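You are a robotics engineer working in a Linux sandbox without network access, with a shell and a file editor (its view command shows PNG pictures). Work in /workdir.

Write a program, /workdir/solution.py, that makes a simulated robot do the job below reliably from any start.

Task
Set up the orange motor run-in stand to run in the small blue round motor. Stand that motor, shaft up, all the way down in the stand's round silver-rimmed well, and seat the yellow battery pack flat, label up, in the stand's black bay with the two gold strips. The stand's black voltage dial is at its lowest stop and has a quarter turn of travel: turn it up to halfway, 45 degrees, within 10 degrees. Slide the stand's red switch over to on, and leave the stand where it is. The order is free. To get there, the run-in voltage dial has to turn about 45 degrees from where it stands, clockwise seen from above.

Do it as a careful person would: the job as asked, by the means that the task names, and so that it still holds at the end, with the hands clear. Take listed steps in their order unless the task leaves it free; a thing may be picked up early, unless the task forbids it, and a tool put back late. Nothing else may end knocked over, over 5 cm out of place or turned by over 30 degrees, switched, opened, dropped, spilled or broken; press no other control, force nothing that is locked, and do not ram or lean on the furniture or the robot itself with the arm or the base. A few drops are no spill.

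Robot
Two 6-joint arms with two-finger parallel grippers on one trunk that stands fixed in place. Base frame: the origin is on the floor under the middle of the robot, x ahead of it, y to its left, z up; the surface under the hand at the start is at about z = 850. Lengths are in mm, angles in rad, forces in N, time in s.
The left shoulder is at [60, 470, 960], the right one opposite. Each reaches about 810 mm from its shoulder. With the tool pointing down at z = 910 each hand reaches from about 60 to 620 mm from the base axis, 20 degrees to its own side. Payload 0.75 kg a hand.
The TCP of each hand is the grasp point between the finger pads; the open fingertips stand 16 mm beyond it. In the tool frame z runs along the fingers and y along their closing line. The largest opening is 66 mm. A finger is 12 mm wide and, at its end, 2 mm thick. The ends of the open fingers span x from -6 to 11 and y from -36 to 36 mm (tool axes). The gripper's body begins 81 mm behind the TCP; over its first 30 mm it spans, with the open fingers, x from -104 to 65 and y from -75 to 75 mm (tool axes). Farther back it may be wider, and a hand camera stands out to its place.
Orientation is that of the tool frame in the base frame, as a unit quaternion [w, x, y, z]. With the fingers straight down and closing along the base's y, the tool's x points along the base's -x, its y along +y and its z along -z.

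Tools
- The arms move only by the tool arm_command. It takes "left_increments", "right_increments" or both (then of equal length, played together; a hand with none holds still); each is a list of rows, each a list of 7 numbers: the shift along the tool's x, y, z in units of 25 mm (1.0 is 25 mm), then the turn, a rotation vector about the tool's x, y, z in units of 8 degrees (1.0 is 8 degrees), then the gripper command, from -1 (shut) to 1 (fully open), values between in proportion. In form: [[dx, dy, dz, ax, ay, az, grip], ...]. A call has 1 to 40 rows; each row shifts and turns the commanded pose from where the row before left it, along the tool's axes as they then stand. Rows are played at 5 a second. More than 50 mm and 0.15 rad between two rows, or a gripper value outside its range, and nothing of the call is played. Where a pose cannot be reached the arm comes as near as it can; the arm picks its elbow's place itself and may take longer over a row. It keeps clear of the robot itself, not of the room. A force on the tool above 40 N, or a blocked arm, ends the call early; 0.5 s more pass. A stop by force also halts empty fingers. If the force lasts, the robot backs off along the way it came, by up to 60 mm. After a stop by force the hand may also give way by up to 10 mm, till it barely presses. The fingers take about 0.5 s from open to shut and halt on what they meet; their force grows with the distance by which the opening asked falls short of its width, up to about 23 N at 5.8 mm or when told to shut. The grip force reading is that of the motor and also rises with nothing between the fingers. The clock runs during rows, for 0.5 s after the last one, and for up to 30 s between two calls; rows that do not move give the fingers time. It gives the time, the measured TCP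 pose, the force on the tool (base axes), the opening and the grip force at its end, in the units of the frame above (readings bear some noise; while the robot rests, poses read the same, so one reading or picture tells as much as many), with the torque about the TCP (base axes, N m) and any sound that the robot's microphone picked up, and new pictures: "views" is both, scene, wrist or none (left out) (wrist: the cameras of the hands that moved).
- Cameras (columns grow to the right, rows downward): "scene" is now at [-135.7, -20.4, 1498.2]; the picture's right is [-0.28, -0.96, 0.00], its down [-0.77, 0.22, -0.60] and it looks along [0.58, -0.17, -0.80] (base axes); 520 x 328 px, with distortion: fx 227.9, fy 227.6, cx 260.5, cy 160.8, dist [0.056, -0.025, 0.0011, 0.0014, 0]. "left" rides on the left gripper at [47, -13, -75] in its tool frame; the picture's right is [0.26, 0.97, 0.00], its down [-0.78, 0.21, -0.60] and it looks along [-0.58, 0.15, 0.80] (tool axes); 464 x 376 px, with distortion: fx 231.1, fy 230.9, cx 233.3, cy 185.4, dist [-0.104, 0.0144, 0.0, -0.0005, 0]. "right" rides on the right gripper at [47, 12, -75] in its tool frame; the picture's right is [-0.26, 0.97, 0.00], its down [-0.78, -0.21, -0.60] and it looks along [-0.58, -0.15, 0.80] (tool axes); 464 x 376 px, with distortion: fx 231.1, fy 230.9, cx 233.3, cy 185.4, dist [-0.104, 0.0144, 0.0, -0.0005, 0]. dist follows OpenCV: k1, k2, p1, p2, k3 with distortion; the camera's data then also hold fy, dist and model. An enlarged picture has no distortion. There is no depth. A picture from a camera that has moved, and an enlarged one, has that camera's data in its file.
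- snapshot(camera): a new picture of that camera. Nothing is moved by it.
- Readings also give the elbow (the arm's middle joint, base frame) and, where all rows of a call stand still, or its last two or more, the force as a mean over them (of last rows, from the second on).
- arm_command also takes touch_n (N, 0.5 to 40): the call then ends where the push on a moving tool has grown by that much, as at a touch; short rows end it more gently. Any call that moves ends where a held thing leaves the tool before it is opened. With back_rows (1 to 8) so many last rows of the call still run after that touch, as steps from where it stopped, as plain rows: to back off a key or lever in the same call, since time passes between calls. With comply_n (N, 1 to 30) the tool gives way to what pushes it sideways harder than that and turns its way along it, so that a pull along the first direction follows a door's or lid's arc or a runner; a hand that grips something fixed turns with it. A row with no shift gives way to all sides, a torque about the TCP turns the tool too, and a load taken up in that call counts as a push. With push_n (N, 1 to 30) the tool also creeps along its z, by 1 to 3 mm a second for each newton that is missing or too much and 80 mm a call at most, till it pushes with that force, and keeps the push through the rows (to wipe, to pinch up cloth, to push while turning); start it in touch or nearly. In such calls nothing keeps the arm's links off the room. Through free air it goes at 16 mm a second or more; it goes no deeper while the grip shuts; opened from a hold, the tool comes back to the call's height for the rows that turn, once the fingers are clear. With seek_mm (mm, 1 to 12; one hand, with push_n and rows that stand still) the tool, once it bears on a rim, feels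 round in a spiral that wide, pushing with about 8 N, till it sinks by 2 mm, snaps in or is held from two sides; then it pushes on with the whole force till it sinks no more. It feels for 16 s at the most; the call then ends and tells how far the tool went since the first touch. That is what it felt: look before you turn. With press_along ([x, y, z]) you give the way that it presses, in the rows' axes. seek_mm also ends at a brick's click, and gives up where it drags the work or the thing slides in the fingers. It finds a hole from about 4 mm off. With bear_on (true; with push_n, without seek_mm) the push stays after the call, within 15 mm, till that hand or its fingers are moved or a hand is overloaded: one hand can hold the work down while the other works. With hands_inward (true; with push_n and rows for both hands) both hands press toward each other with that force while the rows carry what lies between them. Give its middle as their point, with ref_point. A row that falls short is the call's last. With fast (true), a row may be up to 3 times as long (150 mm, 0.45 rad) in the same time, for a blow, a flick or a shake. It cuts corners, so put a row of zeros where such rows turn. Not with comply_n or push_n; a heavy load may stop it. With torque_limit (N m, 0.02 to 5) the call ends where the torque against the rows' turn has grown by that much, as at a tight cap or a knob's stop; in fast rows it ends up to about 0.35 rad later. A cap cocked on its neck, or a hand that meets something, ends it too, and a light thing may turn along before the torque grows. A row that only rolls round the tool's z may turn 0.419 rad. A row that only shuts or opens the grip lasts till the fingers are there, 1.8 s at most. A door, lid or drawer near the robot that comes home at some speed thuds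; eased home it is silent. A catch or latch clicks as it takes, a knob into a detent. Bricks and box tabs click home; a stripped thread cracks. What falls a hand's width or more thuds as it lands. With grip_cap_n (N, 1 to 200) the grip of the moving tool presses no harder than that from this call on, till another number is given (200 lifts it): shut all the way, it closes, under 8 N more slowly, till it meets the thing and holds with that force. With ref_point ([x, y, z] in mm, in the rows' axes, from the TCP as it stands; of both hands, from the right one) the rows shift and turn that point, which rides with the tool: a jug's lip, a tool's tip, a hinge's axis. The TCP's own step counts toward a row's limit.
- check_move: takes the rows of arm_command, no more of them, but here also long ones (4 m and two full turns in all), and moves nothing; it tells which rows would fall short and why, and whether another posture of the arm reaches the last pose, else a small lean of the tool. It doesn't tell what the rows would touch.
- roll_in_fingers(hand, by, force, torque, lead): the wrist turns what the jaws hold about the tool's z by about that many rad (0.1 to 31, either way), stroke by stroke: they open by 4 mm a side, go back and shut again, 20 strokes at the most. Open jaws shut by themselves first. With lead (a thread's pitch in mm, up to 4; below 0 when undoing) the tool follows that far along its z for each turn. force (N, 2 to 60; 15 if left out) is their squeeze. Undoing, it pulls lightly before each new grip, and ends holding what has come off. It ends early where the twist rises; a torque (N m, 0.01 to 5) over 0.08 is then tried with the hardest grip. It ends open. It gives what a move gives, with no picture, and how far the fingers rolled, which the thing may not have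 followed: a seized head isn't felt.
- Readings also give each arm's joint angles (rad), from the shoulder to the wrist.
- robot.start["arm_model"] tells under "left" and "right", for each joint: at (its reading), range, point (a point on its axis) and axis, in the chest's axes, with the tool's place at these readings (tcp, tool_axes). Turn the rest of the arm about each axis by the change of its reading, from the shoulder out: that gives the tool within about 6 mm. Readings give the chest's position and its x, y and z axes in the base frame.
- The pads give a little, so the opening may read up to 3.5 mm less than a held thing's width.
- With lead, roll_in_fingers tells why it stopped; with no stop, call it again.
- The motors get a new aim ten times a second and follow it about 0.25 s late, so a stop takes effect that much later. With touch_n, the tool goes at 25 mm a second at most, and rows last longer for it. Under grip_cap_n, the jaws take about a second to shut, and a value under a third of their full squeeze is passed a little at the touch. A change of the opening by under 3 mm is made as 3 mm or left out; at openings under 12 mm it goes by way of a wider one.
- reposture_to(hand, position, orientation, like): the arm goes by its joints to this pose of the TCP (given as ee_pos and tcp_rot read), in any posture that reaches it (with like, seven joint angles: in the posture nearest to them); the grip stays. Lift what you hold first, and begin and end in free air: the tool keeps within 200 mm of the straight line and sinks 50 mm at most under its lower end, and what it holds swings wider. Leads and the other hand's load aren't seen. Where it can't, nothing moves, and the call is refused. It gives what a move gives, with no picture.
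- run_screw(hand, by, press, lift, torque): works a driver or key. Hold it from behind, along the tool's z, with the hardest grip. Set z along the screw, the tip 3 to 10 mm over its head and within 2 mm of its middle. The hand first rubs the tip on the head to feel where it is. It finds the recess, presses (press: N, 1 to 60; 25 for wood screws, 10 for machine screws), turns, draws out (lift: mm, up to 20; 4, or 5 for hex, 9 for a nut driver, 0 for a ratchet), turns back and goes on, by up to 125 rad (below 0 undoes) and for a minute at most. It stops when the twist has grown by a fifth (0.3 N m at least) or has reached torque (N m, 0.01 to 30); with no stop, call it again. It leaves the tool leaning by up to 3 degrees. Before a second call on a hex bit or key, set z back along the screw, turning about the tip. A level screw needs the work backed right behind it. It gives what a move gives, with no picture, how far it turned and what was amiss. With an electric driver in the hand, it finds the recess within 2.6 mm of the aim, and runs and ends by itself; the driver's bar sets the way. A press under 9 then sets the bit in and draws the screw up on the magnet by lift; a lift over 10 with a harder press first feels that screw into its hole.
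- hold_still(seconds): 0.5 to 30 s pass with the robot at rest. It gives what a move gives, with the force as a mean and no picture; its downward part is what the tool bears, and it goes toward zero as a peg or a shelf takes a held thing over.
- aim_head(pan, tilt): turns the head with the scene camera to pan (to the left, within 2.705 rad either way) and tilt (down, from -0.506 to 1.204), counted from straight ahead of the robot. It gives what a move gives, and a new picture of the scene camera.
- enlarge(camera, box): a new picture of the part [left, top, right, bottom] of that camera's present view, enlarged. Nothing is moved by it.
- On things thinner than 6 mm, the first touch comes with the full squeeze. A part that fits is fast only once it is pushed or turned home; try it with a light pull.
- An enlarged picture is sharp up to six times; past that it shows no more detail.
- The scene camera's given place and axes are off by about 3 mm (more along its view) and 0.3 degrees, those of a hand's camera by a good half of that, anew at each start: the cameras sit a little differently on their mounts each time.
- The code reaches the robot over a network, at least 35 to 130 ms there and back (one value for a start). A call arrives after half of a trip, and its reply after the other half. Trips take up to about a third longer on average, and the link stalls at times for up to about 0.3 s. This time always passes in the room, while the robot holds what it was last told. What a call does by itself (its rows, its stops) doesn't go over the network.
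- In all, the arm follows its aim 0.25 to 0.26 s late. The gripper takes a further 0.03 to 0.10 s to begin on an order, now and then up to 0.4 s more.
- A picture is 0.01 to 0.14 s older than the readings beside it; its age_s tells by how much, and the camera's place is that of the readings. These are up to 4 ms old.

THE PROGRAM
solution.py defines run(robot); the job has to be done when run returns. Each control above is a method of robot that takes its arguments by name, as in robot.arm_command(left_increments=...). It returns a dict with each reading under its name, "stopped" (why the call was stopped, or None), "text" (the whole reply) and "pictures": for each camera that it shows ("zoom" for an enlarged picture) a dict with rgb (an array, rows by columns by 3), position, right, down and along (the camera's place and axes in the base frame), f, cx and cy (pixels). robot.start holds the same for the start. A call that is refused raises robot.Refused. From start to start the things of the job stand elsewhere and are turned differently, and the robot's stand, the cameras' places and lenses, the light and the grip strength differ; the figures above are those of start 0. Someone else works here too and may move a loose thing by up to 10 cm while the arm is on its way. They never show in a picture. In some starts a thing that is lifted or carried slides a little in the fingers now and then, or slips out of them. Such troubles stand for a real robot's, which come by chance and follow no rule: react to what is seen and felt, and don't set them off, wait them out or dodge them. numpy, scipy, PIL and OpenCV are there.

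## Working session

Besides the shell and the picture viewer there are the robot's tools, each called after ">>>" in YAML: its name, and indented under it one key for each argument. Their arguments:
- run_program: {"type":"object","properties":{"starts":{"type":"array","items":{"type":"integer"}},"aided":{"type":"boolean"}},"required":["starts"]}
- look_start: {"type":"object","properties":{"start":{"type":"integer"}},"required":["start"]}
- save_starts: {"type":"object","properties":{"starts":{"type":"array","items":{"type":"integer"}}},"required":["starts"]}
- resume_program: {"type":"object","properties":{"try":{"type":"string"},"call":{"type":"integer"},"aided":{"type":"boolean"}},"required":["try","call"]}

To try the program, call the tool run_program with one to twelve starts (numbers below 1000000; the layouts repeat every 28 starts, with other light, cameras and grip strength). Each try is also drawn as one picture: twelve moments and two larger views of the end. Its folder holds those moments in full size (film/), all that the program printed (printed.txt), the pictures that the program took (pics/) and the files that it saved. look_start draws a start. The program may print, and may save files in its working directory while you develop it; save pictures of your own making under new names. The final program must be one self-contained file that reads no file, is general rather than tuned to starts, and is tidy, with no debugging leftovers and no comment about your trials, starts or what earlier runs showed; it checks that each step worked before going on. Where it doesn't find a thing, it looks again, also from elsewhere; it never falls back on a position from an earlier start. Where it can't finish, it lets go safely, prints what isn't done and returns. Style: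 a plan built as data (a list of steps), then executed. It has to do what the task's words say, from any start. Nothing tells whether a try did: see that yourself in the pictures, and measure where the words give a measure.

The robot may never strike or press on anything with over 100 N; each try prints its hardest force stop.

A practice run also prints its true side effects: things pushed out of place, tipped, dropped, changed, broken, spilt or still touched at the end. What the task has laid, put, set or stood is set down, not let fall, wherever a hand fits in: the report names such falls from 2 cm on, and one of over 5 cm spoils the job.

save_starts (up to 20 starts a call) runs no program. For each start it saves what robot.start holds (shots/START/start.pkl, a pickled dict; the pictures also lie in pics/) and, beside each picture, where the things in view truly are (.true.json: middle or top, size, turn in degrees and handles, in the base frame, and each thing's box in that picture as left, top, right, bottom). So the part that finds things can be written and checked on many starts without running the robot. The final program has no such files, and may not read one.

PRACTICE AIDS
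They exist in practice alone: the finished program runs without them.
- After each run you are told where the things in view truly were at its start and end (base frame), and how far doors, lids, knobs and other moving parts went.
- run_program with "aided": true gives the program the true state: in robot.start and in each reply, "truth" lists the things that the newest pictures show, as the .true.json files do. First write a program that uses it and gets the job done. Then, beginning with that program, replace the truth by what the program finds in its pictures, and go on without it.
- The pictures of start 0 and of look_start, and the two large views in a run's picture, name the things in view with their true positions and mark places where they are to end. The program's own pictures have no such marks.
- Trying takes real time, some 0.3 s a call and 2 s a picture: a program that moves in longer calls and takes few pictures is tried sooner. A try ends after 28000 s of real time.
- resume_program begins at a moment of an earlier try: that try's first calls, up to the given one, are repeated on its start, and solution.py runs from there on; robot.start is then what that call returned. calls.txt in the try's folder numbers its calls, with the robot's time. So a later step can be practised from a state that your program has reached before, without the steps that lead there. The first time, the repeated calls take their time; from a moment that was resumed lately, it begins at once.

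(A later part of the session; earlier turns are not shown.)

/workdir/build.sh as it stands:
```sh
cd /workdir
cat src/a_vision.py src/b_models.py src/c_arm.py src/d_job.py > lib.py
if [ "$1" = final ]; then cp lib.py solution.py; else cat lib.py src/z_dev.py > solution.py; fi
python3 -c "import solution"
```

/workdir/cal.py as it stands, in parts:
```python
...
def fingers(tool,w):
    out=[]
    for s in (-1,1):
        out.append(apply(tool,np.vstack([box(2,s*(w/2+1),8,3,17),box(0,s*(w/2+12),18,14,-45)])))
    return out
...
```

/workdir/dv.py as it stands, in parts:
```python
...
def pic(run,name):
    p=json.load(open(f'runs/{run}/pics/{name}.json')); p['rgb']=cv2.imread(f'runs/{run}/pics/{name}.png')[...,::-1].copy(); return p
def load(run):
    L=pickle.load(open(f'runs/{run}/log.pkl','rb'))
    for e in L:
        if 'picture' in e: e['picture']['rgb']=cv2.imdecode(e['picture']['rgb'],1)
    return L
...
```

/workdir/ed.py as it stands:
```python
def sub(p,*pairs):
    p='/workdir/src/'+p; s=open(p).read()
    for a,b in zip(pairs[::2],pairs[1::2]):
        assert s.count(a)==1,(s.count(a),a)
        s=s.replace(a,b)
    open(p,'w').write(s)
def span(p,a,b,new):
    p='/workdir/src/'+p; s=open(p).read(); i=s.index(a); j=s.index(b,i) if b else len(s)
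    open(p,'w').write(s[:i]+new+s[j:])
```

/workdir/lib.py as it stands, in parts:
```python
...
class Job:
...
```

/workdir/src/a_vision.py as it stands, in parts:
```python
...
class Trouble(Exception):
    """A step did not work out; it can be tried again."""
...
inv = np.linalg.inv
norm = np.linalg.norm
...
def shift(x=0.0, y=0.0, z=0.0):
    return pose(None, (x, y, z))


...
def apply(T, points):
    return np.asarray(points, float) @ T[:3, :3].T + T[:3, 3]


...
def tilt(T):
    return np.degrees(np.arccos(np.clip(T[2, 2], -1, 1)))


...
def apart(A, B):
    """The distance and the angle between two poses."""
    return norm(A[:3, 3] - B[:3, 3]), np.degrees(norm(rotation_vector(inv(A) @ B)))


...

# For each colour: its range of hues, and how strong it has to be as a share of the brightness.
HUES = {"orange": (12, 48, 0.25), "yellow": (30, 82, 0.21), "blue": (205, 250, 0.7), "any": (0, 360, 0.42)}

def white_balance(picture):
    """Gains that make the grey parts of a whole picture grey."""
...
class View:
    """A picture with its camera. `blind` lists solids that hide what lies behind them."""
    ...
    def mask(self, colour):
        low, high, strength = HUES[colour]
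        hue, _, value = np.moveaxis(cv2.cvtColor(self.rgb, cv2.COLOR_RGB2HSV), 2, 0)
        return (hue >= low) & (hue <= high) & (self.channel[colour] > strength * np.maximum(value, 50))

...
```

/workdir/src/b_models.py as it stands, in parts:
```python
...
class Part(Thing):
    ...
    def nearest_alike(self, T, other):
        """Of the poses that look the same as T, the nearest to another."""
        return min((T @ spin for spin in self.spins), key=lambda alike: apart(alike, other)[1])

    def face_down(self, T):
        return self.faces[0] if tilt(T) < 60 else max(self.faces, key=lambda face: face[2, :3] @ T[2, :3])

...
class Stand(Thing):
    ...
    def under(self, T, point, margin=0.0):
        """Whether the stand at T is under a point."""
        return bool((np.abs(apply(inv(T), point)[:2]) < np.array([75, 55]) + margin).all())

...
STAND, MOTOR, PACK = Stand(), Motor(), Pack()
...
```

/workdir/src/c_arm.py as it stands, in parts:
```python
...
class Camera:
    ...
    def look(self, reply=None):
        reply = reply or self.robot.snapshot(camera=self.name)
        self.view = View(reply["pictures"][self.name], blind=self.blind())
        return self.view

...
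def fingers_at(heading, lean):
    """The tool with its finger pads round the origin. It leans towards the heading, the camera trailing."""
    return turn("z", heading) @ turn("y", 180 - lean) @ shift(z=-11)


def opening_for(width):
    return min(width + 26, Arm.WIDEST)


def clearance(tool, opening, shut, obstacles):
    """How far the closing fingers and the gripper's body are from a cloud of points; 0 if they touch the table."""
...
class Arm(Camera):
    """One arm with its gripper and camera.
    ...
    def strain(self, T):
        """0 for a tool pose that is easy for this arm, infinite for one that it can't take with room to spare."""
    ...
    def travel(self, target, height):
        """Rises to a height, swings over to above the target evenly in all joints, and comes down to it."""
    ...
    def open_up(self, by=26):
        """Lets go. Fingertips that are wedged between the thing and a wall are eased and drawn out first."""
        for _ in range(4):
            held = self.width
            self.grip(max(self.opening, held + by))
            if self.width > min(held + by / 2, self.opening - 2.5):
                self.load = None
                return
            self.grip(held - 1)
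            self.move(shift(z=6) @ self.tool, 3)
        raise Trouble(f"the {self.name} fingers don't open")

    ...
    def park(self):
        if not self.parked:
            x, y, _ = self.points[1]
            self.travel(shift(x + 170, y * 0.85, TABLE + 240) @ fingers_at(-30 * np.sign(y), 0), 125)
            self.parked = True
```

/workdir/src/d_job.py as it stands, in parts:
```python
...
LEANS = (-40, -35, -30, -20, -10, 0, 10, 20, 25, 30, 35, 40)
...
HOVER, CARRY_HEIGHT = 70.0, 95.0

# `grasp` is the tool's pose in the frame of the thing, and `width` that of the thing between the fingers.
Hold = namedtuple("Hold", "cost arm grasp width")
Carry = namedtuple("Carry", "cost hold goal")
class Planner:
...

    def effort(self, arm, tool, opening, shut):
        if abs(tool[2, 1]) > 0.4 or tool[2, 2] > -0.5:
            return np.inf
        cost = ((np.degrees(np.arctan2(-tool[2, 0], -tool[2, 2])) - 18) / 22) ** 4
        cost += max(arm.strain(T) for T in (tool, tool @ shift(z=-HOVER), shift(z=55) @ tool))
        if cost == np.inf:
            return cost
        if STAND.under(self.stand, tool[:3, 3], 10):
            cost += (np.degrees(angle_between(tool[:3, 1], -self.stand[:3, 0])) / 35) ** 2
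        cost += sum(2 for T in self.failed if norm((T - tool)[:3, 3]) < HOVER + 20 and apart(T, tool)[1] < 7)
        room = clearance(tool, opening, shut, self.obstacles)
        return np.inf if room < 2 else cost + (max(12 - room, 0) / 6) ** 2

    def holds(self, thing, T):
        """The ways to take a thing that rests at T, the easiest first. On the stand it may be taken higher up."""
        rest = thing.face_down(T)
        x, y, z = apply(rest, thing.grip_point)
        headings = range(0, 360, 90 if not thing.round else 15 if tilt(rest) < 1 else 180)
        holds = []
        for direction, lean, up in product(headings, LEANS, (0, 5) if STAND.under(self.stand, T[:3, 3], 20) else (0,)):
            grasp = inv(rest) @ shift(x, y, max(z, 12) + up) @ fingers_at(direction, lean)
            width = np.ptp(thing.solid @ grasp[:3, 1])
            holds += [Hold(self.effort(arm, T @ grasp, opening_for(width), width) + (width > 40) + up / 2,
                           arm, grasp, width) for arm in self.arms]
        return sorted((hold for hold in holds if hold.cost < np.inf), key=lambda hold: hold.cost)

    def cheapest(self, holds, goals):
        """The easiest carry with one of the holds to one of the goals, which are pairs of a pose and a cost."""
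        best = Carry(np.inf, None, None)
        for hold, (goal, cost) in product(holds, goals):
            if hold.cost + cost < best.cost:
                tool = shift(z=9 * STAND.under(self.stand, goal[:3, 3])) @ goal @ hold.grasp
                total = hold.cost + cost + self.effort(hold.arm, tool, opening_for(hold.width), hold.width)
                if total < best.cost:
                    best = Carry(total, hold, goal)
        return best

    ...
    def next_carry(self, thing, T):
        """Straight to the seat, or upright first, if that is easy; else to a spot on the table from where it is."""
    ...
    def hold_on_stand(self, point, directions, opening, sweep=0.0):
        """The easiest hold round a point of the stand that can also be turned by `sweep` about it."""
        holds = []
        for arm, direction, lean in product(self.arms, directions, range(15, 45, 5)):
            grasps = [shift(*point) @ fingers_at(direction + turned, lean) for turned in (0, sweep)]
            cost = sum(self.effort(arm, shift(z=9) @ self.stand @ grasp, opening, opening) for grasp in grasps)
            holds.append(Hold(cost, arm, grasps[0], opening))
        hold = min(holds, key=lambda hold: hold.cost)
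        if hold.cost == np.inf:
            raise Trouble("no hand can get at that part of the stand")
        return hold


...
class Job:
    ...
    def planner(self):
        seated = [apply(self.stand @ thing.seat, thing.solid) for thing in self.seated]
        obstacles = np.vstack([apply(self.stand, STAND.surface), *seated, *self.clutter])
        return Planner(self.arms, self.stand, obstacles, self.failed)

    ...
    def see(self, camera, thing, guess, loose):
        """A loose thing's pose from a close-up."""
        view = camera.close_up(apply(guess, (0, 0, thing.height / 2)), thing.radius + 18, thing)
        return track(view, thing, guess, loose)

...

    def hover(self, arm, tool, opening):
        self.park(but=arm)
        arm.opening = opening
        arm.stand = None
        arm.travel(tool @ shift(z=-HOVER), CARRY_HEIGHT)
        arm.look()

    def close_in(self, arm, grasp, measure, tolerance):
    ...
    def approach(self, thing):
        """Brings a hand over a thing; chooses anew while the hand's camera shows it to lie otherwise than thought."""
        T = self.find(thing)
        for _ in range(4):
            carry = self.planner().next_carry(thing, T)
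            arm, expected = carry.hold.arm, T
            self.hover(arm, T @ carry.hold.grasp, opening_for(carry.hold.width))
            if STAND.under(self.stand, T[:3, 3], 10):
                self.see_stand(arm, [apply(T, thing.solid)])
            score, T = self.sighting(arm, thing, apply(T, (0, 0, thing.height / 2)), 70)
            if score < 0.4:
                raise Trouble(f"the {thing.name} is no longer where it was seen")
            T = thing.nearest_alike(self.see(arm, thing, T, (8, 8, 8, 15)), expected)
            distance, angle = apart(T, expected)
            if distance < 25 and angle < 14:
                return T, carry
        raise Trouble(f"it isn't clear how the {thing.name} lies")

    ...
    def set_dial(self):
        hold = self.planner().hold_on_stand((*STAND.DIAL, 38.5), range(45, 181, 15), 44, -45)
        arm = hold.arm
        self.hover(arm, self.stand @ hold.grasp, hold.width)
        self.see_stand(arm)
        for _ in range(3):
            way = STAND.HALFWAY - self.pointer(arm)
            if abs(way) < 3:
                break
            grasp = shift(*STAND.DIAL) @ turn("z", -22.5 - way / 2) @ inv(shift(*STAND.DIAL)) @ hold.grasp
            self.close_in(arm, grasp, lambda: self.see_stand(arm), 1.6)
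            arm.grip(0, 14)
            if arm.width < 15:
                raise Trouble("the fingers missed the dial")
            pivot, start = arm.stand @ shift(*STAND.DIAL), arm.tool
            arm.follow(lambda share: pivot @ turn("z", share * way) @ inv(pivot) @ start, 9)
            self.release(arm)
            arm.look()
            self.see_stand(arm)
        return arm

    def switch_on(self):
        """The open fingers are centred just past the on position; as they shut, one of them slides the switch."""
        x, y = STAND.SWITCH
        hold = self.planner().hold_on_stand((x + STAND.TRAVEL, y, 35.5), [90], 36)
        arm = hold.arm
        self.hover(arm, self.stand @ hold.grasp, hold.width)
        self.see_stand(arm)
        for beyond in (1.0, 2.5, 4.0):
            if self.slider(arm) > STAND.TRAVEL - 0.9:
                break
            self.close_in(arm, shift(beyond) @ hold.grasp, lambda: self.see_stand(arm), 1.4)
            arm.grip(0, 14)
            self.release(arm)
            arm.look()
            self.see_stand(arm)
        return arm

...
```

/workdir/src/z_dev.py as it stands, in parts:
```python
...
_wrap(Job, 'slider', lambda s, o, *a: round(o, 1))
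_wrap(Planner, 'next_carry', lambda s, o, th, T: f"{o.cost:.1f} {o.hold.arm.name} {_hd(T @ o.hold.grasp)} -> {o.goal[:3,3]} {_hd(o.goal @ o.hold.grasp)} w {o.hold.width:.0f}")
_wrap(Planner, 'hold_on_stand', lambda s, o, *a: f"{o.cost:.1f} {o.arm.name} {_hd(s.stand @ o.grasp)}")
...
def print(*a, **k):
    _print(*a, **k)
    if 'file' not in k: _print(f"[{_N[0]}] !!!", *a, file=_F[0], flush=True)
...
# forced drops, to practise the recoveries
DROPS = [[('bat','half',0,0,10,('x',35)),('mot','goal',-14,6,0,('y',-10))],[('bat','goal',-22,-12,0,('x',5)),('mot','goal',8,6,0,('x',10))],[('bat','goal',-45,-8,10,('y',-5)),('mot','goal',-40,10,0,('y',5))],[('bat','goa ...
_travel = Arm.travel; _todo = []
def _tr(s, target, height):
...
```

View /workdir/v/a.png

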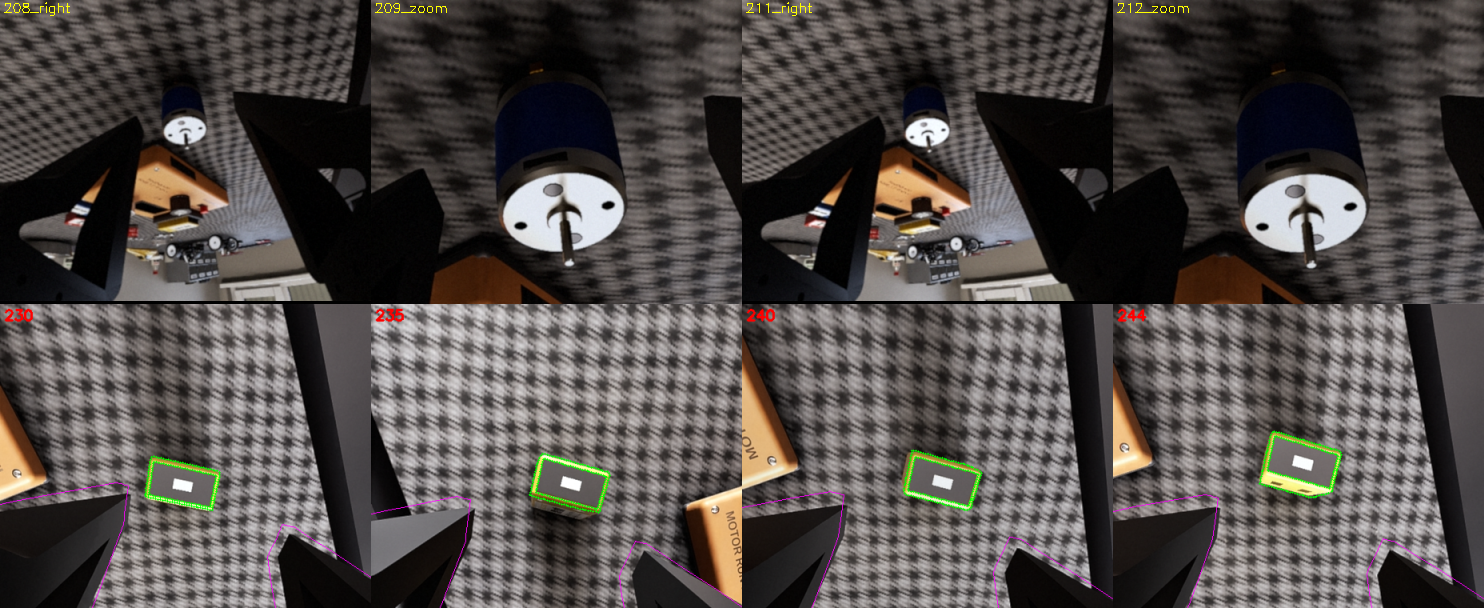

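```bash
cd /workdir && python3 - <<'E'
from dv import *
p=pic('017_start39','212_zoom'); g=white_balance(pic('017_start39','211_right'))
v=View(p,g); print(g, v.rgb[150,235], v.rgb[120,235],v.rgb[170,280], v.channel['blue'][150,235], v.mask('blue').sum(), v.rgb[60,60],v.rgb[40,235])
E
python3 - <<'E'
from ed import *
sub('a_vision.py','np.maximum(value, 50)','np.maximum(value, 35)')
sub('c_arm.py','''def opening_for(width):
    return min(width + 26, Arm.WIDEST)


''','')
sub('d_job.py',
'''# `grasp` is the tool's pose in the frame of the thing, and `width` that of the thing between the fingers.
Hold = namedtuple("Hold", "cost arm grasp width")''',
'''# `grasp` is the tool's pose in the frame of the thing; the fingers shut from `opening` to `width`.
Hold = namedtuple("Hold", "cost arm grasp opening width")''',
'''    def effort(self, arm, tool, opening, shut):
''','''    def effort(self, hold, T):
        """The cost of a hold on something at T."""
        arm, tool = hold.arm, T @ hold.grasp
''',
'''max(arm.strain(T) for T in (tool, tool @ shift(z=-HOVER), shift(z=55) @ tool))''','''max(map(arm.strain, (tool, tool @ shift(z=-HOVER), shift(z=55) @ tool)))''',
'''sum(2 for T in self.failed if norm((T - tool)[:3, 3]) < HOVER + 20 and apart(T, tool)[1] < 7)''','''sum(2 for old in self.failed if norm((old - tool)[:3, 3]) < HOVER + 20 and apart(old, tool)[1] < 7)''',
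'''clearance(tool, opening, shut, self.obstacles)''','''clearance(tool, hold.opening, hold.width, self.obstacles)''')
span('d_job.py','    def holds(self','    def cheapest','''    def holds(self, thing, T):
        """The ways to take a thing at T, the easiest first. By the stand they may be higher up and less wide open."""
        rest = thing.face_down(T)
        x, y, z = apply(rest, thing.grip_point)
        headings = range(0, 360, 90 if not thing.round else 15 if tilt(rest) < 1 else 180)
        manners = product((0, 4), (26, 9)) if STAND.under(self.stand, T[:3, 3], 45) else [(0, 26)]
        holds = []
        for direction, lean, (up, spare) in product(headings, LEANS, manners):
            grasp = inv(rest) @ shift(x, y, max(z, 12) + up) @ fingers_at(direction, lean)
            width = np.ptp(thing.solid @ grasp[:3, 1])
            for arm in self.arms:
                hold = Hold(0, arm, grasp, min(width + spare, Arm.WIDEST), width)
                holds.append(hold._replace(cost=self.effort(hold, T) + (width > 40) + up / 2 + 4 * (spare < 20)))
        return sorted((hold for hold in holds if hold.cost < np.inf), key=lambda hold: hold.cost)

''')
sub('d_job.py','''                tool = shift(z=9 * STAND.under(self.stand, goal[:3, 3])) @ goal @ hold.grasp
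                total = hold.cost + cost + self.effort(hold.arm, tool, opening_for(hold.width), hold.width)
''','''                total = hold.cost + cost + self.effort(hold, shift(z=9 * STAND.under(self.stand, goal[:3, 3])) @ goal)
''',
'''            grasps = [shift(*point) @ fingers_at(direction + turned, lean) for turned in (0, sweep)]
            cost = sum(self.effort(arm, shift(z=9) @ self.stand @ grasp, opening, opening) for grasp in grasps)
            holds.append(Hold(cost, arm, grasps[0], opening))
''','''            ends = [Hold(0, arm, shift(*point) @ fingers_at(direction + turned, lean), opening, opening)
                    for turned in (0, sweep)]
            holds.append(ends[0]._replace(cost=sum(self.effort(end, shift(z=9) @ self.stand) for end in ends)))
''',
'''    def hover(self, arm, tool, opening):
        self.park(but=arm)
        arm.opening = opening
        arm.stand = None
        arm.travel(tool @ shift(z=-HOVER), CARRY_HEIGHT)
        arm.look()
''','''    def hover(self, hold, T):
        arm = hold.arm
        self.park(but=arm)
        arm.opening, arm.stand = hold.opening, None
        arm.travel(T @ hold.grasp @ shift(z=-HOVER), CARRY_HEIGHT)
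        arm.look()
        return arm
''',
'''        for _ in range(4):
            carry = self.planner().next_carry(thing, T)
            arm, expected = carry.hold.arm, T
            self.hover(arm, T @ carry.hold.grasp, opening_for(carry.hold.width))
''','''        for looks in range(4):
            carry = self.planner().next_carry(thing, T)
            arm, expected = self.hover(carry.hold, T), T
''',
'''            if score < 0.4:
                raise Trouble(f"the {thing.name} is no longer where it was seen")
            T = thing.nearest_alike(self.see(arm, thing, T, (8, 8, 8, 15)), expected)
''','''            T = self.see(arm, thing, T if score > 0.4 and looks < 3 else expected, (8, 8, 8, 15))
            T = thing.nearest_alike(T, expected)
''',
'''range(45, 181, 15), 44, -45)
        arm = hold.arm
        self.hover(arm, self.stand @ hold.grasp, hold.width)
''','''range(45, 181, 15), 44, -45)
        arm = self.hover(hold, self.stand)
''',
'''[90], 36)
        arm = hold.arm
        self.hover(arm, self.stand @ hold.grasp, hold.width)
''','''[90], 36)
        arm = self.hover(hold, self.stand)
''')
sub('z_dev.py','''w {o.hold.width:.0f}")''','''w {o.hold.width:.0f}/{o.hold.opening:.0f}")''')
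E
sh build.sh; grep -n opening_for src/*.py t*.py; cat t12.py
```

```text
[0.94 1.02 1.05] [ 1.33  3.28 18.96] [ 2.46  2.99 18.15] [ 2.41  3.29 21.18] 33.319714 5203 [69.53 68.47 69.34] [3.39 2.43 2.76]
import pickle,time,json,sys
from lib import *
np.set_printoptions(precision=0,suppress=True,linewidth=200)
def hd(T): return f"{np.degrees(np.arctan2(-T[0,1], T[1,1])):.0f}/{np.degrees(np.arctan2(-T[2,0], -T[2,2])):.0f}"
class R: start=pickle.load(open(f'shots/0/start.pkl','rb'))
rng=np.random.default_rng(int(sys.argv[2])); th={'m':MOTOR,'p':PACK}[sys.argv[1]]
for k in range(int(sys.argv[3])):
    j=Job(R); sx,sy=[(400,-50),(450,0),(400,-100)][k%3]; j.stand=shift(sx,sy,TABLE)@turn('z',-90)
    if th is MOTOR: j.seated.add(PACK)
    while True:
        x,y=rng.uniform(sx-180,sx+50),sy+rng.uniform(-300,300)
        if not STAND.under(j.stand,(x,y,TABLE),28): break
    f=rng.integers(1,len(th.faces)); T=shift(x,y,TABLE)@turn('z',rng.uniform(0,360))@th.faces[f]
    out=f"S{sx},{sy} {T[:2,3]} f{f} "; t0=time.time()
    for i in range(5):
        try: c=j.planner().next_carry(th,T)
        except Trouble as e: out+='STUCK'; break
        out+=f"| {c.cost:.0f} {c.hold.arm.name[0]} {hd(T@c.hold.grasp)}>{hd(c.goal@c.hold.grasp)}{' W' if c.hold.width>40 else ''} t{tilt(c.goal):.0f} "
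        T=c.goal
        if STAND.under(j.stand,T[:3,3]): break
        face=th.face_down(T); T=min((shift(*apply(T,(0,0,10))[:2],TABLE)@h@face for h in HEADINGS),key=lambda P:apart(P,T)[1])
    print(out,'%.0fs'%(time.time()-t0),flush=True)
```

```bash
cd /workdir && python3 - <<'E'
from ed import *
sub('a_vision.py','''# For each colour: its range of hues, and how strong it has to be as a share of the brightness.
HUES = {"orange": (12, 48, 0.25), "yellow": (30, 82, 0.21), "blue": (205, 250, 0.7), "any": (0, 360, 0.42)}''',
'''# For each colour: its range of hues, and how strong it has to be, as a share of the brightness and in any case.
HUES = {"orange": (12, 48, 0.25, 12), "yellow": (30, 82, 0.21, 10), "blue": (205, 250, 0.7, 24),
        "any": (0, 360, 0.42, 21)}''',
'low, high, strength = HUES[colour]','low, high, share, least = HUES[colour]',
'strength * np.maximum(value, 35)','np.maximum(share * value, least)')
E
sh build.sh; cat > t14.py <<'E'
from dv import *
import time
def hd(T): return f"{np.degrees(np.arctan2(-T[0,1], T[1,1])):.0f}/{np.degrees(np.arctan2(-T[2,0], -T[2,2])):.0f}"
class R: start=pickle.load(open(f'shots/0/start.pkl','rb'))
for run in ['017_start27','017_start30','017_start31','017_start36','017_start37']:
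    L=load(run); j=Job(R); j.stand=[e for e in L if e['kind']=='recognise' and e['thing']=='stand'][-1]['T']; j.seated.add(PACK)
    es=[e for e in L if e['kind']=='recognise' and e['thing']=='motor'][-3:]; e=max(es,key=lambda e:e['score']); T=e['T']
    t0=time.time()
    try:
        c=j.planner().next_carry(MOTOR,T); out=f"{c.cost:.0f} {c.hold.arm.name[0]} {hd(T@c.hold.grasp)}>{hd(c.goal@c.hold.grasp)} open {c.hold.opening:.0f} tilt {tilt(c.goal):.0f}"
    except Trouble: out='STUCK holds %d'%len(j.planner().holds(MOTOR,T))
    print(run,'%.2f'%e['score'],apply(inv(j.stand),apply(T,(0,0,15))),(inv(j.stand)@T)[:3,2],out,'%.1fs'%(time.time()-t0))
E
python3 t14.py
```

```text
017_start27 0.80 [-4.01 71.17 29.19] [ 0.06 -0.91  0.42] 39 r -173/-10>-0/40 open 33 tilt 15 0.9s
017_start30 0.89 [ 43.62 -10.17  38.21] [-0.94  0.33 -0.  ] STUCK holds 0 11.6s
017_start31 0.94 [16.08 57.28 12.23] [-0.95  0.31 -0.  ] STUCK holds 0 10.8s
017_start36 0.95 [-16.06   8.55  38.19] [-0.06 -1.    0.  ] STUCK holds 0 11.3s
017_start37 0.85 [-16.81  94.25  14.73] [ 0.68 -0.73 -0.04] STUCK holds 0 11.2s
```

```bash
cd /workdir && python3 - <<'E'
from ed import *
span('z_dev.py','DROPS = [','_travel = ','DROPS = []\n')
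E
sh build.sh; python3 t5.py | cut -c1-120 | sed -n '1p;5p;15p;21p;27p'
```

```text
0 S[400.0, -50.0] | b 3.0 l hd 150 ln 20>-0 | m 0.1 r hd -93 ln 20>-0 | d 1.2 r hd 30 ln 25| s 1.5 r hd -0 ln 30 1s
4 S[400.0, -100.0] | b 6.1 l hd -36 ln 20>-75 @[288.   0.]| b 1.1 r hd 105 ln 30>-0 | m 0.0 r hd 45 ln 10>-0 | d 1.0 r h
14 S[450.0, 0.0] | b 7.0 l hd -55 ln 25>-150 @[338. 100.]| b 1.6 l hd 30 ln 30>-0 | m 0.9 r hd 101 ln 30>15 | d 3.0 r hd
20 S[450.0, -100.0] | b 8.3 l hd 24 ln 30>-75 @[338. -50.]| b 1.6 r hd 105 ln 30>-0 | m 0.1 r hd 107 ln 20>-0 | d 1.0 r 
26 S[450.0, -100.0] | b 8.1 r hd 69 ln 25>-75 @[ 338. -200.]| b 1.6 r hd 105 ln 30>-0 | m 0.1 r hd 5 ln 20>-0 | d 1.0 r 
```

>>> run_program:
  starts: [48,49,50,51,52,53,54,55,40,41,42,43]

```text
start 48: the program ran to its end; ended at 229 s after 225 calls; force stops 0; side effects: none; picture: runs/018_start48/film.png
truly, at the start (base frame, mm): brushed motor middle [474.0, -296.0, 866.0], turned 17.0 degrees; run-in stand motor well top [470.0, -148.0, 876.0], turned -90.0 degrees; battery pack middle [459.0, 45.0, 858.0], turned 114.0 degrees; run-in stand pack bay top [464.0, -50.0, 878.0], turned -90.0 degrees; run-in voltage dial middle [424.0, -104.0, 884.0], turned to 0.0 degrees (shut 0.0, open 90.0); run-in stand switch middle [422.0, -53.0, 880.0], slid to 0.0 (shut 0.0, open 8.0); motor run-in stand middle [450.0, -100.0, 871.0], turned -90.0 degrees; battery pack middle [565.0, -130.0, 858.0], turned -10.0 degrees; battery pack middle [570.0, -400.0, 858.0], turned -20.0 degrees; charger mode dial middle [670.0, -270.0, 894.0], turned to 0.0 degrees (shut 0.0, open 90.0); charger start key middle [672.0, -308.0, 888.0], slid to -0.0 (shut 0.0, open 2.0); battery pack middle [630.0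, -100.0, 858.0], turned -82.0 degrees; brushed motor middle [640.0, 30.0, 866.0], turned -90.0 degrees; pack charger middle [690.0, -260.0, 873.0], turned -90.0 degrees
truly, at the end (base frame, mm): brushed motor middle [469.0, -148.0, 892.0], turned 90.0 degrees; run-in stand motor well top [470.0, -148.0, 876.0], turned -90.0 degrees; battery pack middle [462.0, -50.0, 886.0], turned -90.0 degrees; run-in stand pack bay top [464.0, -50.0, 878.0], turned -90.0 degrees; run-in voltage dial middle [424.0, -104.0, 884.0], turned to 45.2 degrees (shut 0.0, open 90.0); run-in stand switch middle [422.0, -61.0, 880.0], slid to 8.0 (shut 0.0, open 8.0); motor shaft middle [469.0, -148.0, 913.0], turned to -27383.1 degrees (shut 0.0, open 360.0); battery pack middle [570.0, -400.0, 858.0], turned -20.0 degrees; front suspension arm middle [588.0, 387.0, 875.0], turned to -0.1 degrees (shut -2.0, open 11.0); front suspension arm middle [586.0, 464.0, 875.0], turned to -0.1 degrees (shut -2.0, open 11.0); ribbed front wheel middle [590.0, 350.0, 877.0], turned 0.0 degrees; ribbed front wheel middle [588.0, 498.0, 877.0], turned -3.0 degrees; motor run-in stand middle [450.0, -100.0, 871.0], turned -90.0 degrees
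truly, parts that move: run-in voltage dial turns from 0 (shut) to 90 (open) degrees: 0 at the start, 0 to 45.2 on the way, 45.2 at the end; run-in stand switch slides from 0 (shut) to 8 (open) mm: 0 at the start, 0 to 8 on the way, 8 at the end; charger mode dial turns from 0 (shut) to 90 (open) degrees: 0 at the start, 0 to 0 on the way, 0 at the end; charger start key slides from 0 (shut) to 2 (open) mm: -0 at the start, -0 to -0 on the way, -0 at the end; front suspension arm turns from -2 (shut) to 11 (open) degrees: -0.1 at the start, -0.1 to -0.1 on the way, -0.1 at the end; front suspension arm turns from -2 (shut) to 11 (open) degrees: -0.1 at the start, -0.1 to -0.1 on the way, -0.1 at the end; steering knuckle turns from -25 (shut) to 25 (open) degrees: -0 at the start, -0 to -0 on the way, -0 at the end; tie rod slides from -7 (shut) to 7 (open) mm: -0 at the start, -0 to -0 on the way, -0 at the end
Trouble before the battery pack lies in the bay: the battery pack isn't seen where it was expected
Trouble before the battery pack lies in the bay: the check failed
Done: the battery pack lies in the bay.
Done: the motor stands in the well.
Done: the dial is at halfway.
Done: the switch is on.
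calls 225 t 228.2 cpu 23

start 49: the program ran to its end; ended at 152 s after 172 calls; force stops 0; side effects: none; picture: runs/018_start49/film.png
truly, at the start (base frame, mm): brushed motor middle [410.0, -352.0, 866.0], turned -68.0 degrees; run-in stand motor well top [470.0, -98.0, 876.0], turned -90.0 degrees; battery pack middle [272.0, 101.0, 858.0], turned -152.0 degrees; run-in stand pack bay top [464.0, 0.0, 878.0], turned -90.0 degrees; run-in voltage dial middle [424.0, -54.0, 884.0], turned to 0.0 degrees (shut 0.0, open 90.0); run-in stand switch middle [421.0, -3.0, 880.0], slid to 0.0 (shut 0.0, open 8.0); motor run-in stand middle [450.0, -50.0, 871.0], turned -90.0 degrees; battery pack middle [565.0, -80.0, 858.0], turned -10.0 degrees; battery pack middle [570.0, -350.0, 858.0], turned -20.0 degrees; brushed motor middle [640.0, 80.0, 866.0], turned -90.0 degrees
truly, at the end (base frame, mm): brushed motor middle [470.0, -98.0, 892.0], turned -91.0 degrees; run-in stand motor well top [470.0, -98.0, 876.0], turned -90.0 degrees; battery pack middle [463.0, 0.0, 886.0], turned -91.0 degrees; run-in stand pack bay top [464.0, 0.0, 878.0], turned -90.0 degrees; run-in voltage dial middle [424.0, -54.0, 884.0], turned to 45.1 degrees (shut 0.0, open 90.0); run-in stand switch middle [421.0, -11.0, 880.0], slid to 7.9 (shut 0.0, open 8.0); battery pack middle [570.0, -350.0, 858.0], turned -20.0 degrees; motor shaft middle [470.0, -98.0, 913.0], turned to 28596.6 degrees (shut 0.0, open 360.0); ribbed front wheel middle [590.0, 400.0, 877.0], turned 0.0 degrees; front suspension arm middle [588.0, 437.0, 875.0], turned to -0.1 degrees (shut -2.0, open 11.0); front suspension arm middle [586.0, 514.0, 875.0], turned to -0.1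 degrees (shut -2.0, open 11.0)
truly, parts that move: run-in voltage dial turns from 0 (shut) to 90 (open) degrees: 0 at the start, 0 to 45.1 on the way, 45.1 at the end; run-in stand switch slides from 0 (shut) to 8 (open) mm: 0 at the start, 0 to 7.9 on the way, 7.9 at the end; front suspension arm turns from -2 (shut) to 11 (open) degrees: -0.1 at the start, -0.1 to -0.1 on the way, -0.1 at the end; front suspension arm turns from -2 (shut) to 11 (open) degrees: -0.1 at the start, -0.1 to -0.1 on the way, -0.1 at the end; tie rod slides from -7 (shut) to 7 (open) mm: -0 at the start, -0 to -0 on the way, -0 at the end; charger mode dial turns from 0 (shut) to 90 (open) degrees: 0 at the start, 0 to 0 on the way, 0 at the end; charger start key slides from 0 (shut) to 2 (open) mm: -0 at the start, -0 to -0 on the way, -0 at the end; motor shaft turns from 0 (shut) to 360 (open) degrees: 0 at the start, 0 to 28596.6 on the way, 28596.6 at the end
Trouble before the battery pack lies in the bay: the battery pack isn't seen where it was expected
Done: the battery pack lies in the bay.
Done: the motor stands in the well.
Done: the dial is at halfway.
Done: the switch is on.
calls 172 t 150.2 cpu 13

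start 50: the program ran to its end; ended at 166 s after 171 calls; force stops 0; side effects: none; picture: runs/018_start50/film.png
truly, at the start (base frame, mm): brushed motor middle [408.0, -274.0, 866.0], turned -160.0 degrees; run-in stand motor well top [420.0, -98.0, 876.0], turned -90.0 degrees; battery pack middle [411.0, 140.0, 858.0], turned 106.0 degrees; run-in stand pack bay top [414.0, 0.0, 878.0], turned -90.0 degrees; run-in voltage dial middle [374.0, -54.0, 884.0], turned to 0.0 degrees (shut 0.0, open 90.0); run-in stand switch middle [372.0, -3.0, 880.0], slid to 0.0 (shut 0.0, open 8.0); motor run-in stand middle [400.0, -50.0, 871.0], turned -90.0 degrees; battery pack middle [515.0, -80.0, 858.0], turned -10.0 degrees; battery pack middle [520.0, -350.0, 858.0], turned -20.0 degrees; charger mode dial middle [620.0, -220.0, 894.0], turned to 0.0 degrees (shut 0.0, open 90.0); charger start key middle [622.0, -258.0, 888.0], slid to -0.0 (shut 0.0, open 2.0); battery pack middle [580.0, -50.0, 858.0], turned -82.0 degrees; brushed motor middle [590.0, 80.0, 866.0], turned -90.0 degrees; pack charger middle [640.0, -210.0, 873.0], turned -90.0 degrees; cross wrench middle [615.0, 221.0, 854.0], turned -104.0 degrees
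truly, at the end (base frame, mm): brushed motor middle [420.0, -97.0, 892.0], turned -92.0 degrees; run-in stand motor well top [420.0, -98.0, 876.0], turned -90.0 degrees; battery pack middle [412.0, 0.0, 886.0], turned -90.0 degrees; run-in stand pack bay top [414.0, 0.0, 878.0], turned -90.0 degrees; run-in voltage dial middle [374.0, -54.0, 884.0], turned to 45.0 degrees (shut 0.0, open 90.0); run-in stand switch middle [371.0, -11.0, 880.0], slid to 8.0 (shut 0.0, open 8.0); battery pack middle [520.0, -350.0, 858.0], turned -20.0 degrees; ribbed front wheel middle [540.0, 400.0, 877.0], turned 0.0 degrees; front suspension arm middle [538.0, 437.0, 875.0], turned to -0.1 degrees (shut -2.0, open 11.0); front suspension arm middle [536.0, 514.0, 875.0], turned to -0.1 degrees (shut -2.0, open 11.0); motor shaft middle [420.0, -97.0, 913.0], turned to 30819.3 degrees (shut 0.0, open 360.0); ribbed front wheel middle [538.0, 548.0, 877.0], turned -3.0 degrees
truly, parts that move: run-in voltage dial turns from 0 (shut) to 90 (open) degrees: 0 at the start, 0 to 45 on the way, 45 at the end; run-in stand switch slides from 0 (shut) to 8 (open) mm: 0 at the start, 0 to 8 on the way, 8 at the end; charger mode dial turns from 0 (shut) to 90 (open) degrees: 0 at the start, 0 to 0 on the way, 0 at the end; charger start key slides from 0 (shut) to 2 (open) mm: -0 at the start, -0 to -0 on the way, -0 at the end; front suspension arm turns from -2 (shut) to 11 (open) degrees: -0.1 at the start, -0.1 to -0.1 on the way, -0.1 at the end; front suspension arm turns from -2 (shut) to 11 (open) degrees: -0.1 at the start, -0.1 to -0.1 on the way, -0.1 at the end; tie rod slides from -7 (shut) to 7 (open) mm: -0 at the start, -0 to -0 on the way, -0 at the end; steering knuckle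 turns from -25 (shut) to 25 (open) degrees: -0 at the start, -0 to -0 on the way, -0 at the end
Done: the battery pack lies in the bay.
Done: the motor stands in the well.
Done: the dial is at halfway.
Done: the switch is on.
calls 171 t 163.7 cpu 11

start 51: the program ran to its end; ended at 188 s after 203 calls; force stops 0; side effects: none; picture: runs/018_start51/film.png
truly, at the start (base frame, mm): brushed motor middle [344.0, -292.0, 866.0], turned -114.0 degrees; run-in stand motor well top [420.0, -98.0, 876.0], turned -90.0 degrees; battery pack middle [419.0, 211.0, 858.0], turned -63.0 degrees; run-in stand pack bay top [414.0, 0.0, 878.0], turned -90.0 degrees; run-in voltage dial middle [374.0, -54.0, 884.0], turned to 0.0 degrees (shut 0.0, open 90.0); run-in stand switch middle [371.0, -3.0, 880.0], slid to 0.0 (shut 0.0, open 8.0); motor run-in stand middle [400.0, -50.0, 871.0], turned -90.0 degrees; battery pack middle [515.0, -80.0, 858.0], turned -10.0 degrees; battery pack middle [520.0, -350.0, 858.0], turned -20.0 degrees; charger mode dial middle [620.0, -220.0, 894.0], turned to 0.0 degrees (shut 0.0, open 90.0); brushed motor middle [590.0, 80.0, 866.0], turned -90.0 degrees; charger start key middle [622.0, -258.0, 888.0], slid to -0.0 (shut 0.0, open 2.0); battery pack middle [580.0, -50.0, 858.0], turned -82.0 degrees; pack charger middle [640.0, -210.0, 873.0], turned -90.0 degrees; cross wrench middle [615.0, 221.0, 854.0], turned -104.0 degrees
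truly, at the end (base frame, mm): brushed motor middle [419.0, -99.0, 892.0], turned -89.0 degrees; run-in stand motor well top [421.0, -99.0, 876.0], turned -89.0 degrees; battery pack middle [414.0, 1.0, 886.0], turned -90.0 degrees; run-in stand pack bay top [414.0, -1.0, 878.0], turned -89.0 degrees; run-in voltage dial middle [374.0, -56.0, 884.0], turned to 45.6 degrees (shut 0.0, open 90.0); run-in stand switch middle [371.0, -13.0, 880.0], slid to 8.0 (shut 0.0, open 8.0); battery pack middle [520.0, -350.0, 858.0], turned -20.0 degrees; ribbed front wheel middle [540.0, 400.0, 877.0], turned 0.0 degrees; front suspension arm middle [538.0, 437.0, 875.0], turned to -0.1 degrees (shut -2.0, open 11.0); front suspension arm middle [536.0, 514.0, 875.0], turned to -0.1 degrees (shut -2.0, open 11.0); motor shaft middle [419.0, -99.0, 913.0], turned to 30556.7 degrees (shut 0.0, open 360.0); ribbed front wheel middle [538.0, 548.0, 877.0], turned -3.0 degrees
truly, parts that move: run-in voltage dial turns from 0 (shut) to 90 (open) degrees: 0 at the start, 0 to 45.6 on the way, 45.6 at the end; run-in stand switch slides from 0 (shut) to 8 (open) mm: 0 at the start, 0 to 8 on the way, 8 at the end; charger mode dial turns from 0 (shut) to 90 (open) degrees: 0 at the start, 0 to 0 on the way, 0 at the end; charger start key slides from 0 (shut) to 2 (open) mm: -0 at the start, -0 to -0 on the way, -0 at the end; front suspension arm turns from -2 (shut) to 11 (open) degrees: -0.1 at the start, -0.1 to -0.1 on the way, -0.1 at the end; front suspension arm turns from -2 (shut) to 11 (open) degrees: -0.1 at the start, -0.1 to -0.1 on the way, -0.1 at the end; tie rod slides from -7 (shut) to 7 (open) mm: -0 at the start, -0 to -0 on the way, -0 at the end; steering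 knuckle turns from -25 (shut) to 25 (open) degrees: -0 at the start, -0 to -0 on the way, -0 at the end
Trouble before the battery pack lies in the bay: the battery pack isn't seen where it was expected
Trouble before the battery pack lies in the bay: the check failed
Done: the battery pack lies in the bay.
Done: the motor stands in the well.
Done: the dial is at halfway.
Done: the switch is on.
calls 203 t 187.0 cpu 18

start 52: the program ran to its end; ended at 146 s after 157 calls; force stops 0; side effects: none; picture: runs/018_start52/film.png
truly, at the start (base frame, mm): brushed motor middle [293.0, -158.0, 866.0], turned 170.0 degrees; run-in stand motor well top [420.0, -98.0, 876.0], turned -90.0 degrees; battery pack middle [441.0, 138.0, 858.0], turned -30.0 degrees; run-in stand pack bay top [414.0, 0.0, 878.0], turned -90.0 degrees; run-in voltage dial middle [374.0, -54.0, 884.0], turned to 0.0 degrees (shut 0.0, open 90.0); run-in stand switch middle [372.0, -3.0, 880.0], slid to 0.0 (shut 0.0, open 8.0); motor run-in stand middle [400.0, -50.0, 871.0], turned -90.0 degrees; battery pack middle [515.0, -80.0, 858.0], turned -10.0 degrees; battery pack middle [520.0, -350.0, 858.0], turned -20.0 degrees; charger mode dial middle [620.0, -220.0, 894.0], turned to 0.0 degrees (shut 0.0, open 90.0); battery pack middle [580.0, -50.0, 858.0], turned -82.0 degrees; charger start key middle [622.0, -258.0, 888.0], slid to -0.0 (shut 0.0, open 2.0); brushed motor middle [590.0, 80.0, 866.0], turned -90.0 degrees; pack charger middle [640.0, -210.0, 873.0], turned -90.0 degrees; cross wrench middle [615.0, 221.0, 854.0], turned -104.0 degrees
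truly, at the end (base frame, mm): brushed motor middle [419.0, -99.0, 892.0], turned 90.0 degrees; run-in stand motor well top [420.0, -98.0, 876.0], turned -90.0 degrees; battery pack middle [414.0, 1.0, 886.0], turned -87.0 degrees; run-in stand pack bay top [414.0, 0.0, 878.0], turned -90.0 degrees; run-in voltage dial middle [374.0, -54.0, 884.0], turned to 45.4 degrees (shut 0.0, open 90.0); run-in stand switch middle [371.0, -11.0, 880.0], slid to 8.0 (shut 0.0, open 8.0); battery pack middle [520.0, -350.0, 858.0], turned -20.0 degrees; ribbed front wheel middle [540.0, 400.0, 877.0], turned 0.0 degrees; front suspension arm middle [538.0, 437.0, 875.0], turned to -0.1 degrees (shut -2.0, open 11.0); front suspension arm middle [536.0, 514.0, 875.0], turned to -0.1 degrees (shut -2.0, open 11.0); motor shaft middle [419.0, -99.0, 913.0], turned to -30651.6 degrees (shut 0.0, open 360.0); ribbed front wheel middle [538.0, 548.0, 877.0], turned -3.0 degrees
truly, parts that move: run-in voltage dial turns from 0 (shut) to 90 (open) degrees: 0 at the start, 0 to 45.4 on the way, 45.4 at the end; run-in stand switch slides from 0 (shut) to 8 (open) mm: 0 at the start, 0 to 8 on the way, 8 at the end; charger mode dial turns from 0 (shut) to 90 (open) degrees: 0 at the start, 0 to 0 on the way, 0 at the end; charger start key slides from 0 (shut) to 2 (open) mm: -0 at the start, -0 to -0 on the way, -0 at the end; front suspension arm turns from -2 (shut) to 11 (open) degrees: -0.1 at the start, -0.1 to -0.1 on the way, -0.1 at the end; front suspension arm turns from -2 (shut) to 11 (open) degrees: -0.1 at the start, -0.1 to -0.1 on the way, -0.1 at the end; motor shaft turns from 0 (shut) to 360 (open) degrees: -0 at the start, -30651.6 to -0 on the way, -30651.6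 at the end; tie rod slides from -7 (shut) to 7 (open) mm: -0 at the start, -0 to -0 on the way, -0 at the end
Done: the battery pack lies in the bay.
Done: the motor stands in the well.
Done: the dial is at halfway.
Done: the switch is on.
calls 157 t 144.7 cpu 12

start 53: the program ran to its end; ended at 129 s after 155 calls; force stops 0; side effects: none; picture: runs/018_start53/film.png
truly, at the start (base frame, mm): brushed motor middle [280.0, -304.0, 866.0], turned 60.0 degrees; run-in stand motor well top [420.0, -98.0, 876.0], turned -90.0 degrees; battery pack middle [354.0, 153.0, 858.0], turned -156.0 degrees; run-in stand pack bay top [414.0, 0.0, 878.0], turned -90.0 degrees; run-in voltage dial middle [374.0, -54.0, 884.0], turned to 0.0 degrees (shut 0.0, open 90.0); run-in stand switch middle [372.0, -3.0, 880.0], slid to 0.0 (shut 0.0, open 8.0); motor run-in stand middle [400.0, -50.0, 871.0], turned -90.0 degrees; battery pack middle [515.0, -80.0, 858.0], turned -10.0 degrees; battery pack middle [520.0, -350.0, 858.0], turned -20.0 degrees; charger mode dial middle [620.0, -220.0, 894.0], turned to 0.0 degrees (shut 0.0, open 90.0); brushed motor middle [590.0, 80.0, 866.0], turned -90.0 degrees; charger start key middle [622.0, -258.0, 888.0], slid to -0.0 (shut 0.0, open 2.0); battery pack middle [580.0, -50.0, 858.0], turned -82.0 degrees; pack charger middle [640.0, -210.0, 873.0], turned -90.0 degrees; cross wrench middle [615.0, 221.0, 854.0], turned -104.0 degrees
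truly, at the end (base frame, mm): brushed motor middle [420.0, -98.0, 892.0], turned 90.0 degrees; run-in stand motor well top [420.0, -98.0, 876.0], turned -90.0 degrees; battery pack middle [414.0, -1.0, 886.0], turned -90.0 degrees; run-in stand pack bay top [414.0, 0.0, 878.0], turned -90.0 degrees; run-in voltage dial middle [374.0, -54.0, 884.0], turned to 42.9 degrees (shut 0.0, open 90.0); run-in stand switch middle [371.0, -11.0, 880.0], slid to 8.0 (shut 0.0, open 8.0); battery pack middle [520.0, -350.0, 858.0], turned -20.0 degrees; ribbed front wheel middle [540.0, 400.0, 877.0], turned 0.0 degrees; front suspension arm middle [538.0, 437.0, 875.0], turned to -0.1 degrees (shut -2.0, open 11.0); front suspension arm middle [536.0, 514.0, 875.0], turned to -0.1 degrees (shut -2.0, open 11.0); motor shaft middle [420.0, -98.0, 913.0], turned to -28030.3 degrees (shut 0.0, open 360.0); ribbed front wheel middle [538.0, 548.0, 877.0], turned -3.0 degrees
truly, parts that move: run-in voltage dial turns from 0 (shut) to 90 (open) degrees: 0 at the start, 0 to 42.9 on the way, 42.9 at the end; run-in stand switch slides from 0 (shut) to 8 (open) mm: 0 at the start, 0 to 8 on the way, 8 at the end; charger mode dial turns from 0 (shut) to 90 (open) degrees: 0 at the start, 0 to 0 on the way, 0 at the end; charger start key slides from 0 (shut) to 2 (open) mm: -0 at the start, -0 to -0 on the way, -0 at the end; front suspension arm turns from -2 (shut) to 11 (open) degrees: -0.1 at the start, -0.1 to -0.1 on the way, -0.1 at the end; front suspension arm turns from -2 (shut) to 11 (open) degrees: -0.1 at the start, -0.1 to -0.1 on the way, -0.1 at the end; tie rod slides from -7 (shut) to 7 (open) mm: -0 at the start, -0 to -0 on the way, -0 at the end; steering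 knuckle turns from -25 (shut) to 25 (open) degrees: -0 at the start, -0 to -0 on the way, -0 at the end
Done: the battery pack lies in the bay.
Done: the motor stands in the well.
Done: the dial is at halfway.
Done: the switch is on.
calls 155 t 127.9 cpu 10

start 54: the program ran to its end; ended at 196 s after 197 calls; force stops 0; side effects: none; picture: runs/018_start54/film.png
truly, at the start (base frame, mm): brushed motor middle [473.0, -281.0, 866.0], turned 95.0 degrees; run-in stand motor well top [470.0, -148.0, 876.0], turned -90.0 degrees; battery pack middle [457.0, 22.0, 858.0], turned 159.0 degrees; run-in stand pack bay top [464.0, -50.0, 878.0], turned -90.0 degrees; run-in voltage dial middle [424.0, -104.0, 884.0], turned to 0.0 degrees (shut 0.0, open 90.0); run-in stand switch middle [422.0, -53.0, 880.0], slid to 0.0 (shut 0.0, open 8.0); motor run-in stand middle [450.0, -100.0, 871.0], turned -90.0 degrees; battery pack middle [570.0, -400.0, 858.0], turned -20.0 degrees; battery pack middle [565.0, -130.0, 858.0], turned -10.0 degrees; charger mode dial middle [670.0, -270.0, 894.0], turned to 0.0 degrees (shut 0.0, open 90.0); charger start key middle [672.0, -308.0, 888.0], slid to -0.0 (shut 0.0, open 2.0); pack charger middle [690.0, -260.0, 873.0], turned -90.0 degrees; battery pack middle [630.0, -100.0, 858.0], turned -82.0 degrees; brushed motor middle [640.0, 30.0, 866.0], turned -90.0 degrees
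truly, at the end (base frame, mm): brushed motor middle [470.0, -148.0, 892.0], turned 91.0 degrees; run-in stand motor well top [470.0, -149.0, 876.0], turned -90.0 degrees; battery pack middle [463.0, -49.0, 886.0], turned -90.0 degrees; run-in stand pack bay top [464.0, -51.0, 878.0], turned -90.0 degrees; run-in voltage dial middle [424.0, -105.0, 884.0], turned to 46.8 degrees (shut 0.0, open 90.0); run-in stand switch middle [421.0, -62.0, 880.0], slid to 8.0 (shut 0.0, open 8.0); motor shaft middle [470.0, -148.0, 913.0], turned to -28382.6 degrees (shut 0.0, open 360.0); battery pack middle [570.0, -400.0, 858.0], turned -20.0 degrees; front suspension arm middle [588.0, 387.0, 875.0], turned to -0.1 degrees (shut -2.0, open 11.0); ribbed front wheel middle [590.0, 350.0, 877.0], turned 0.0 degrees; front suspension arm middle [586.0, 464.0, 875.0], turned to -0.1 degrees (shut -2.0, open 11.0); ribbed front wheel middle [588.0, 498.0, 877.0], turned -3.0 degrees; motor run-in stand middle [450.0, -101.0, 871.0], turned -90.0 degrees
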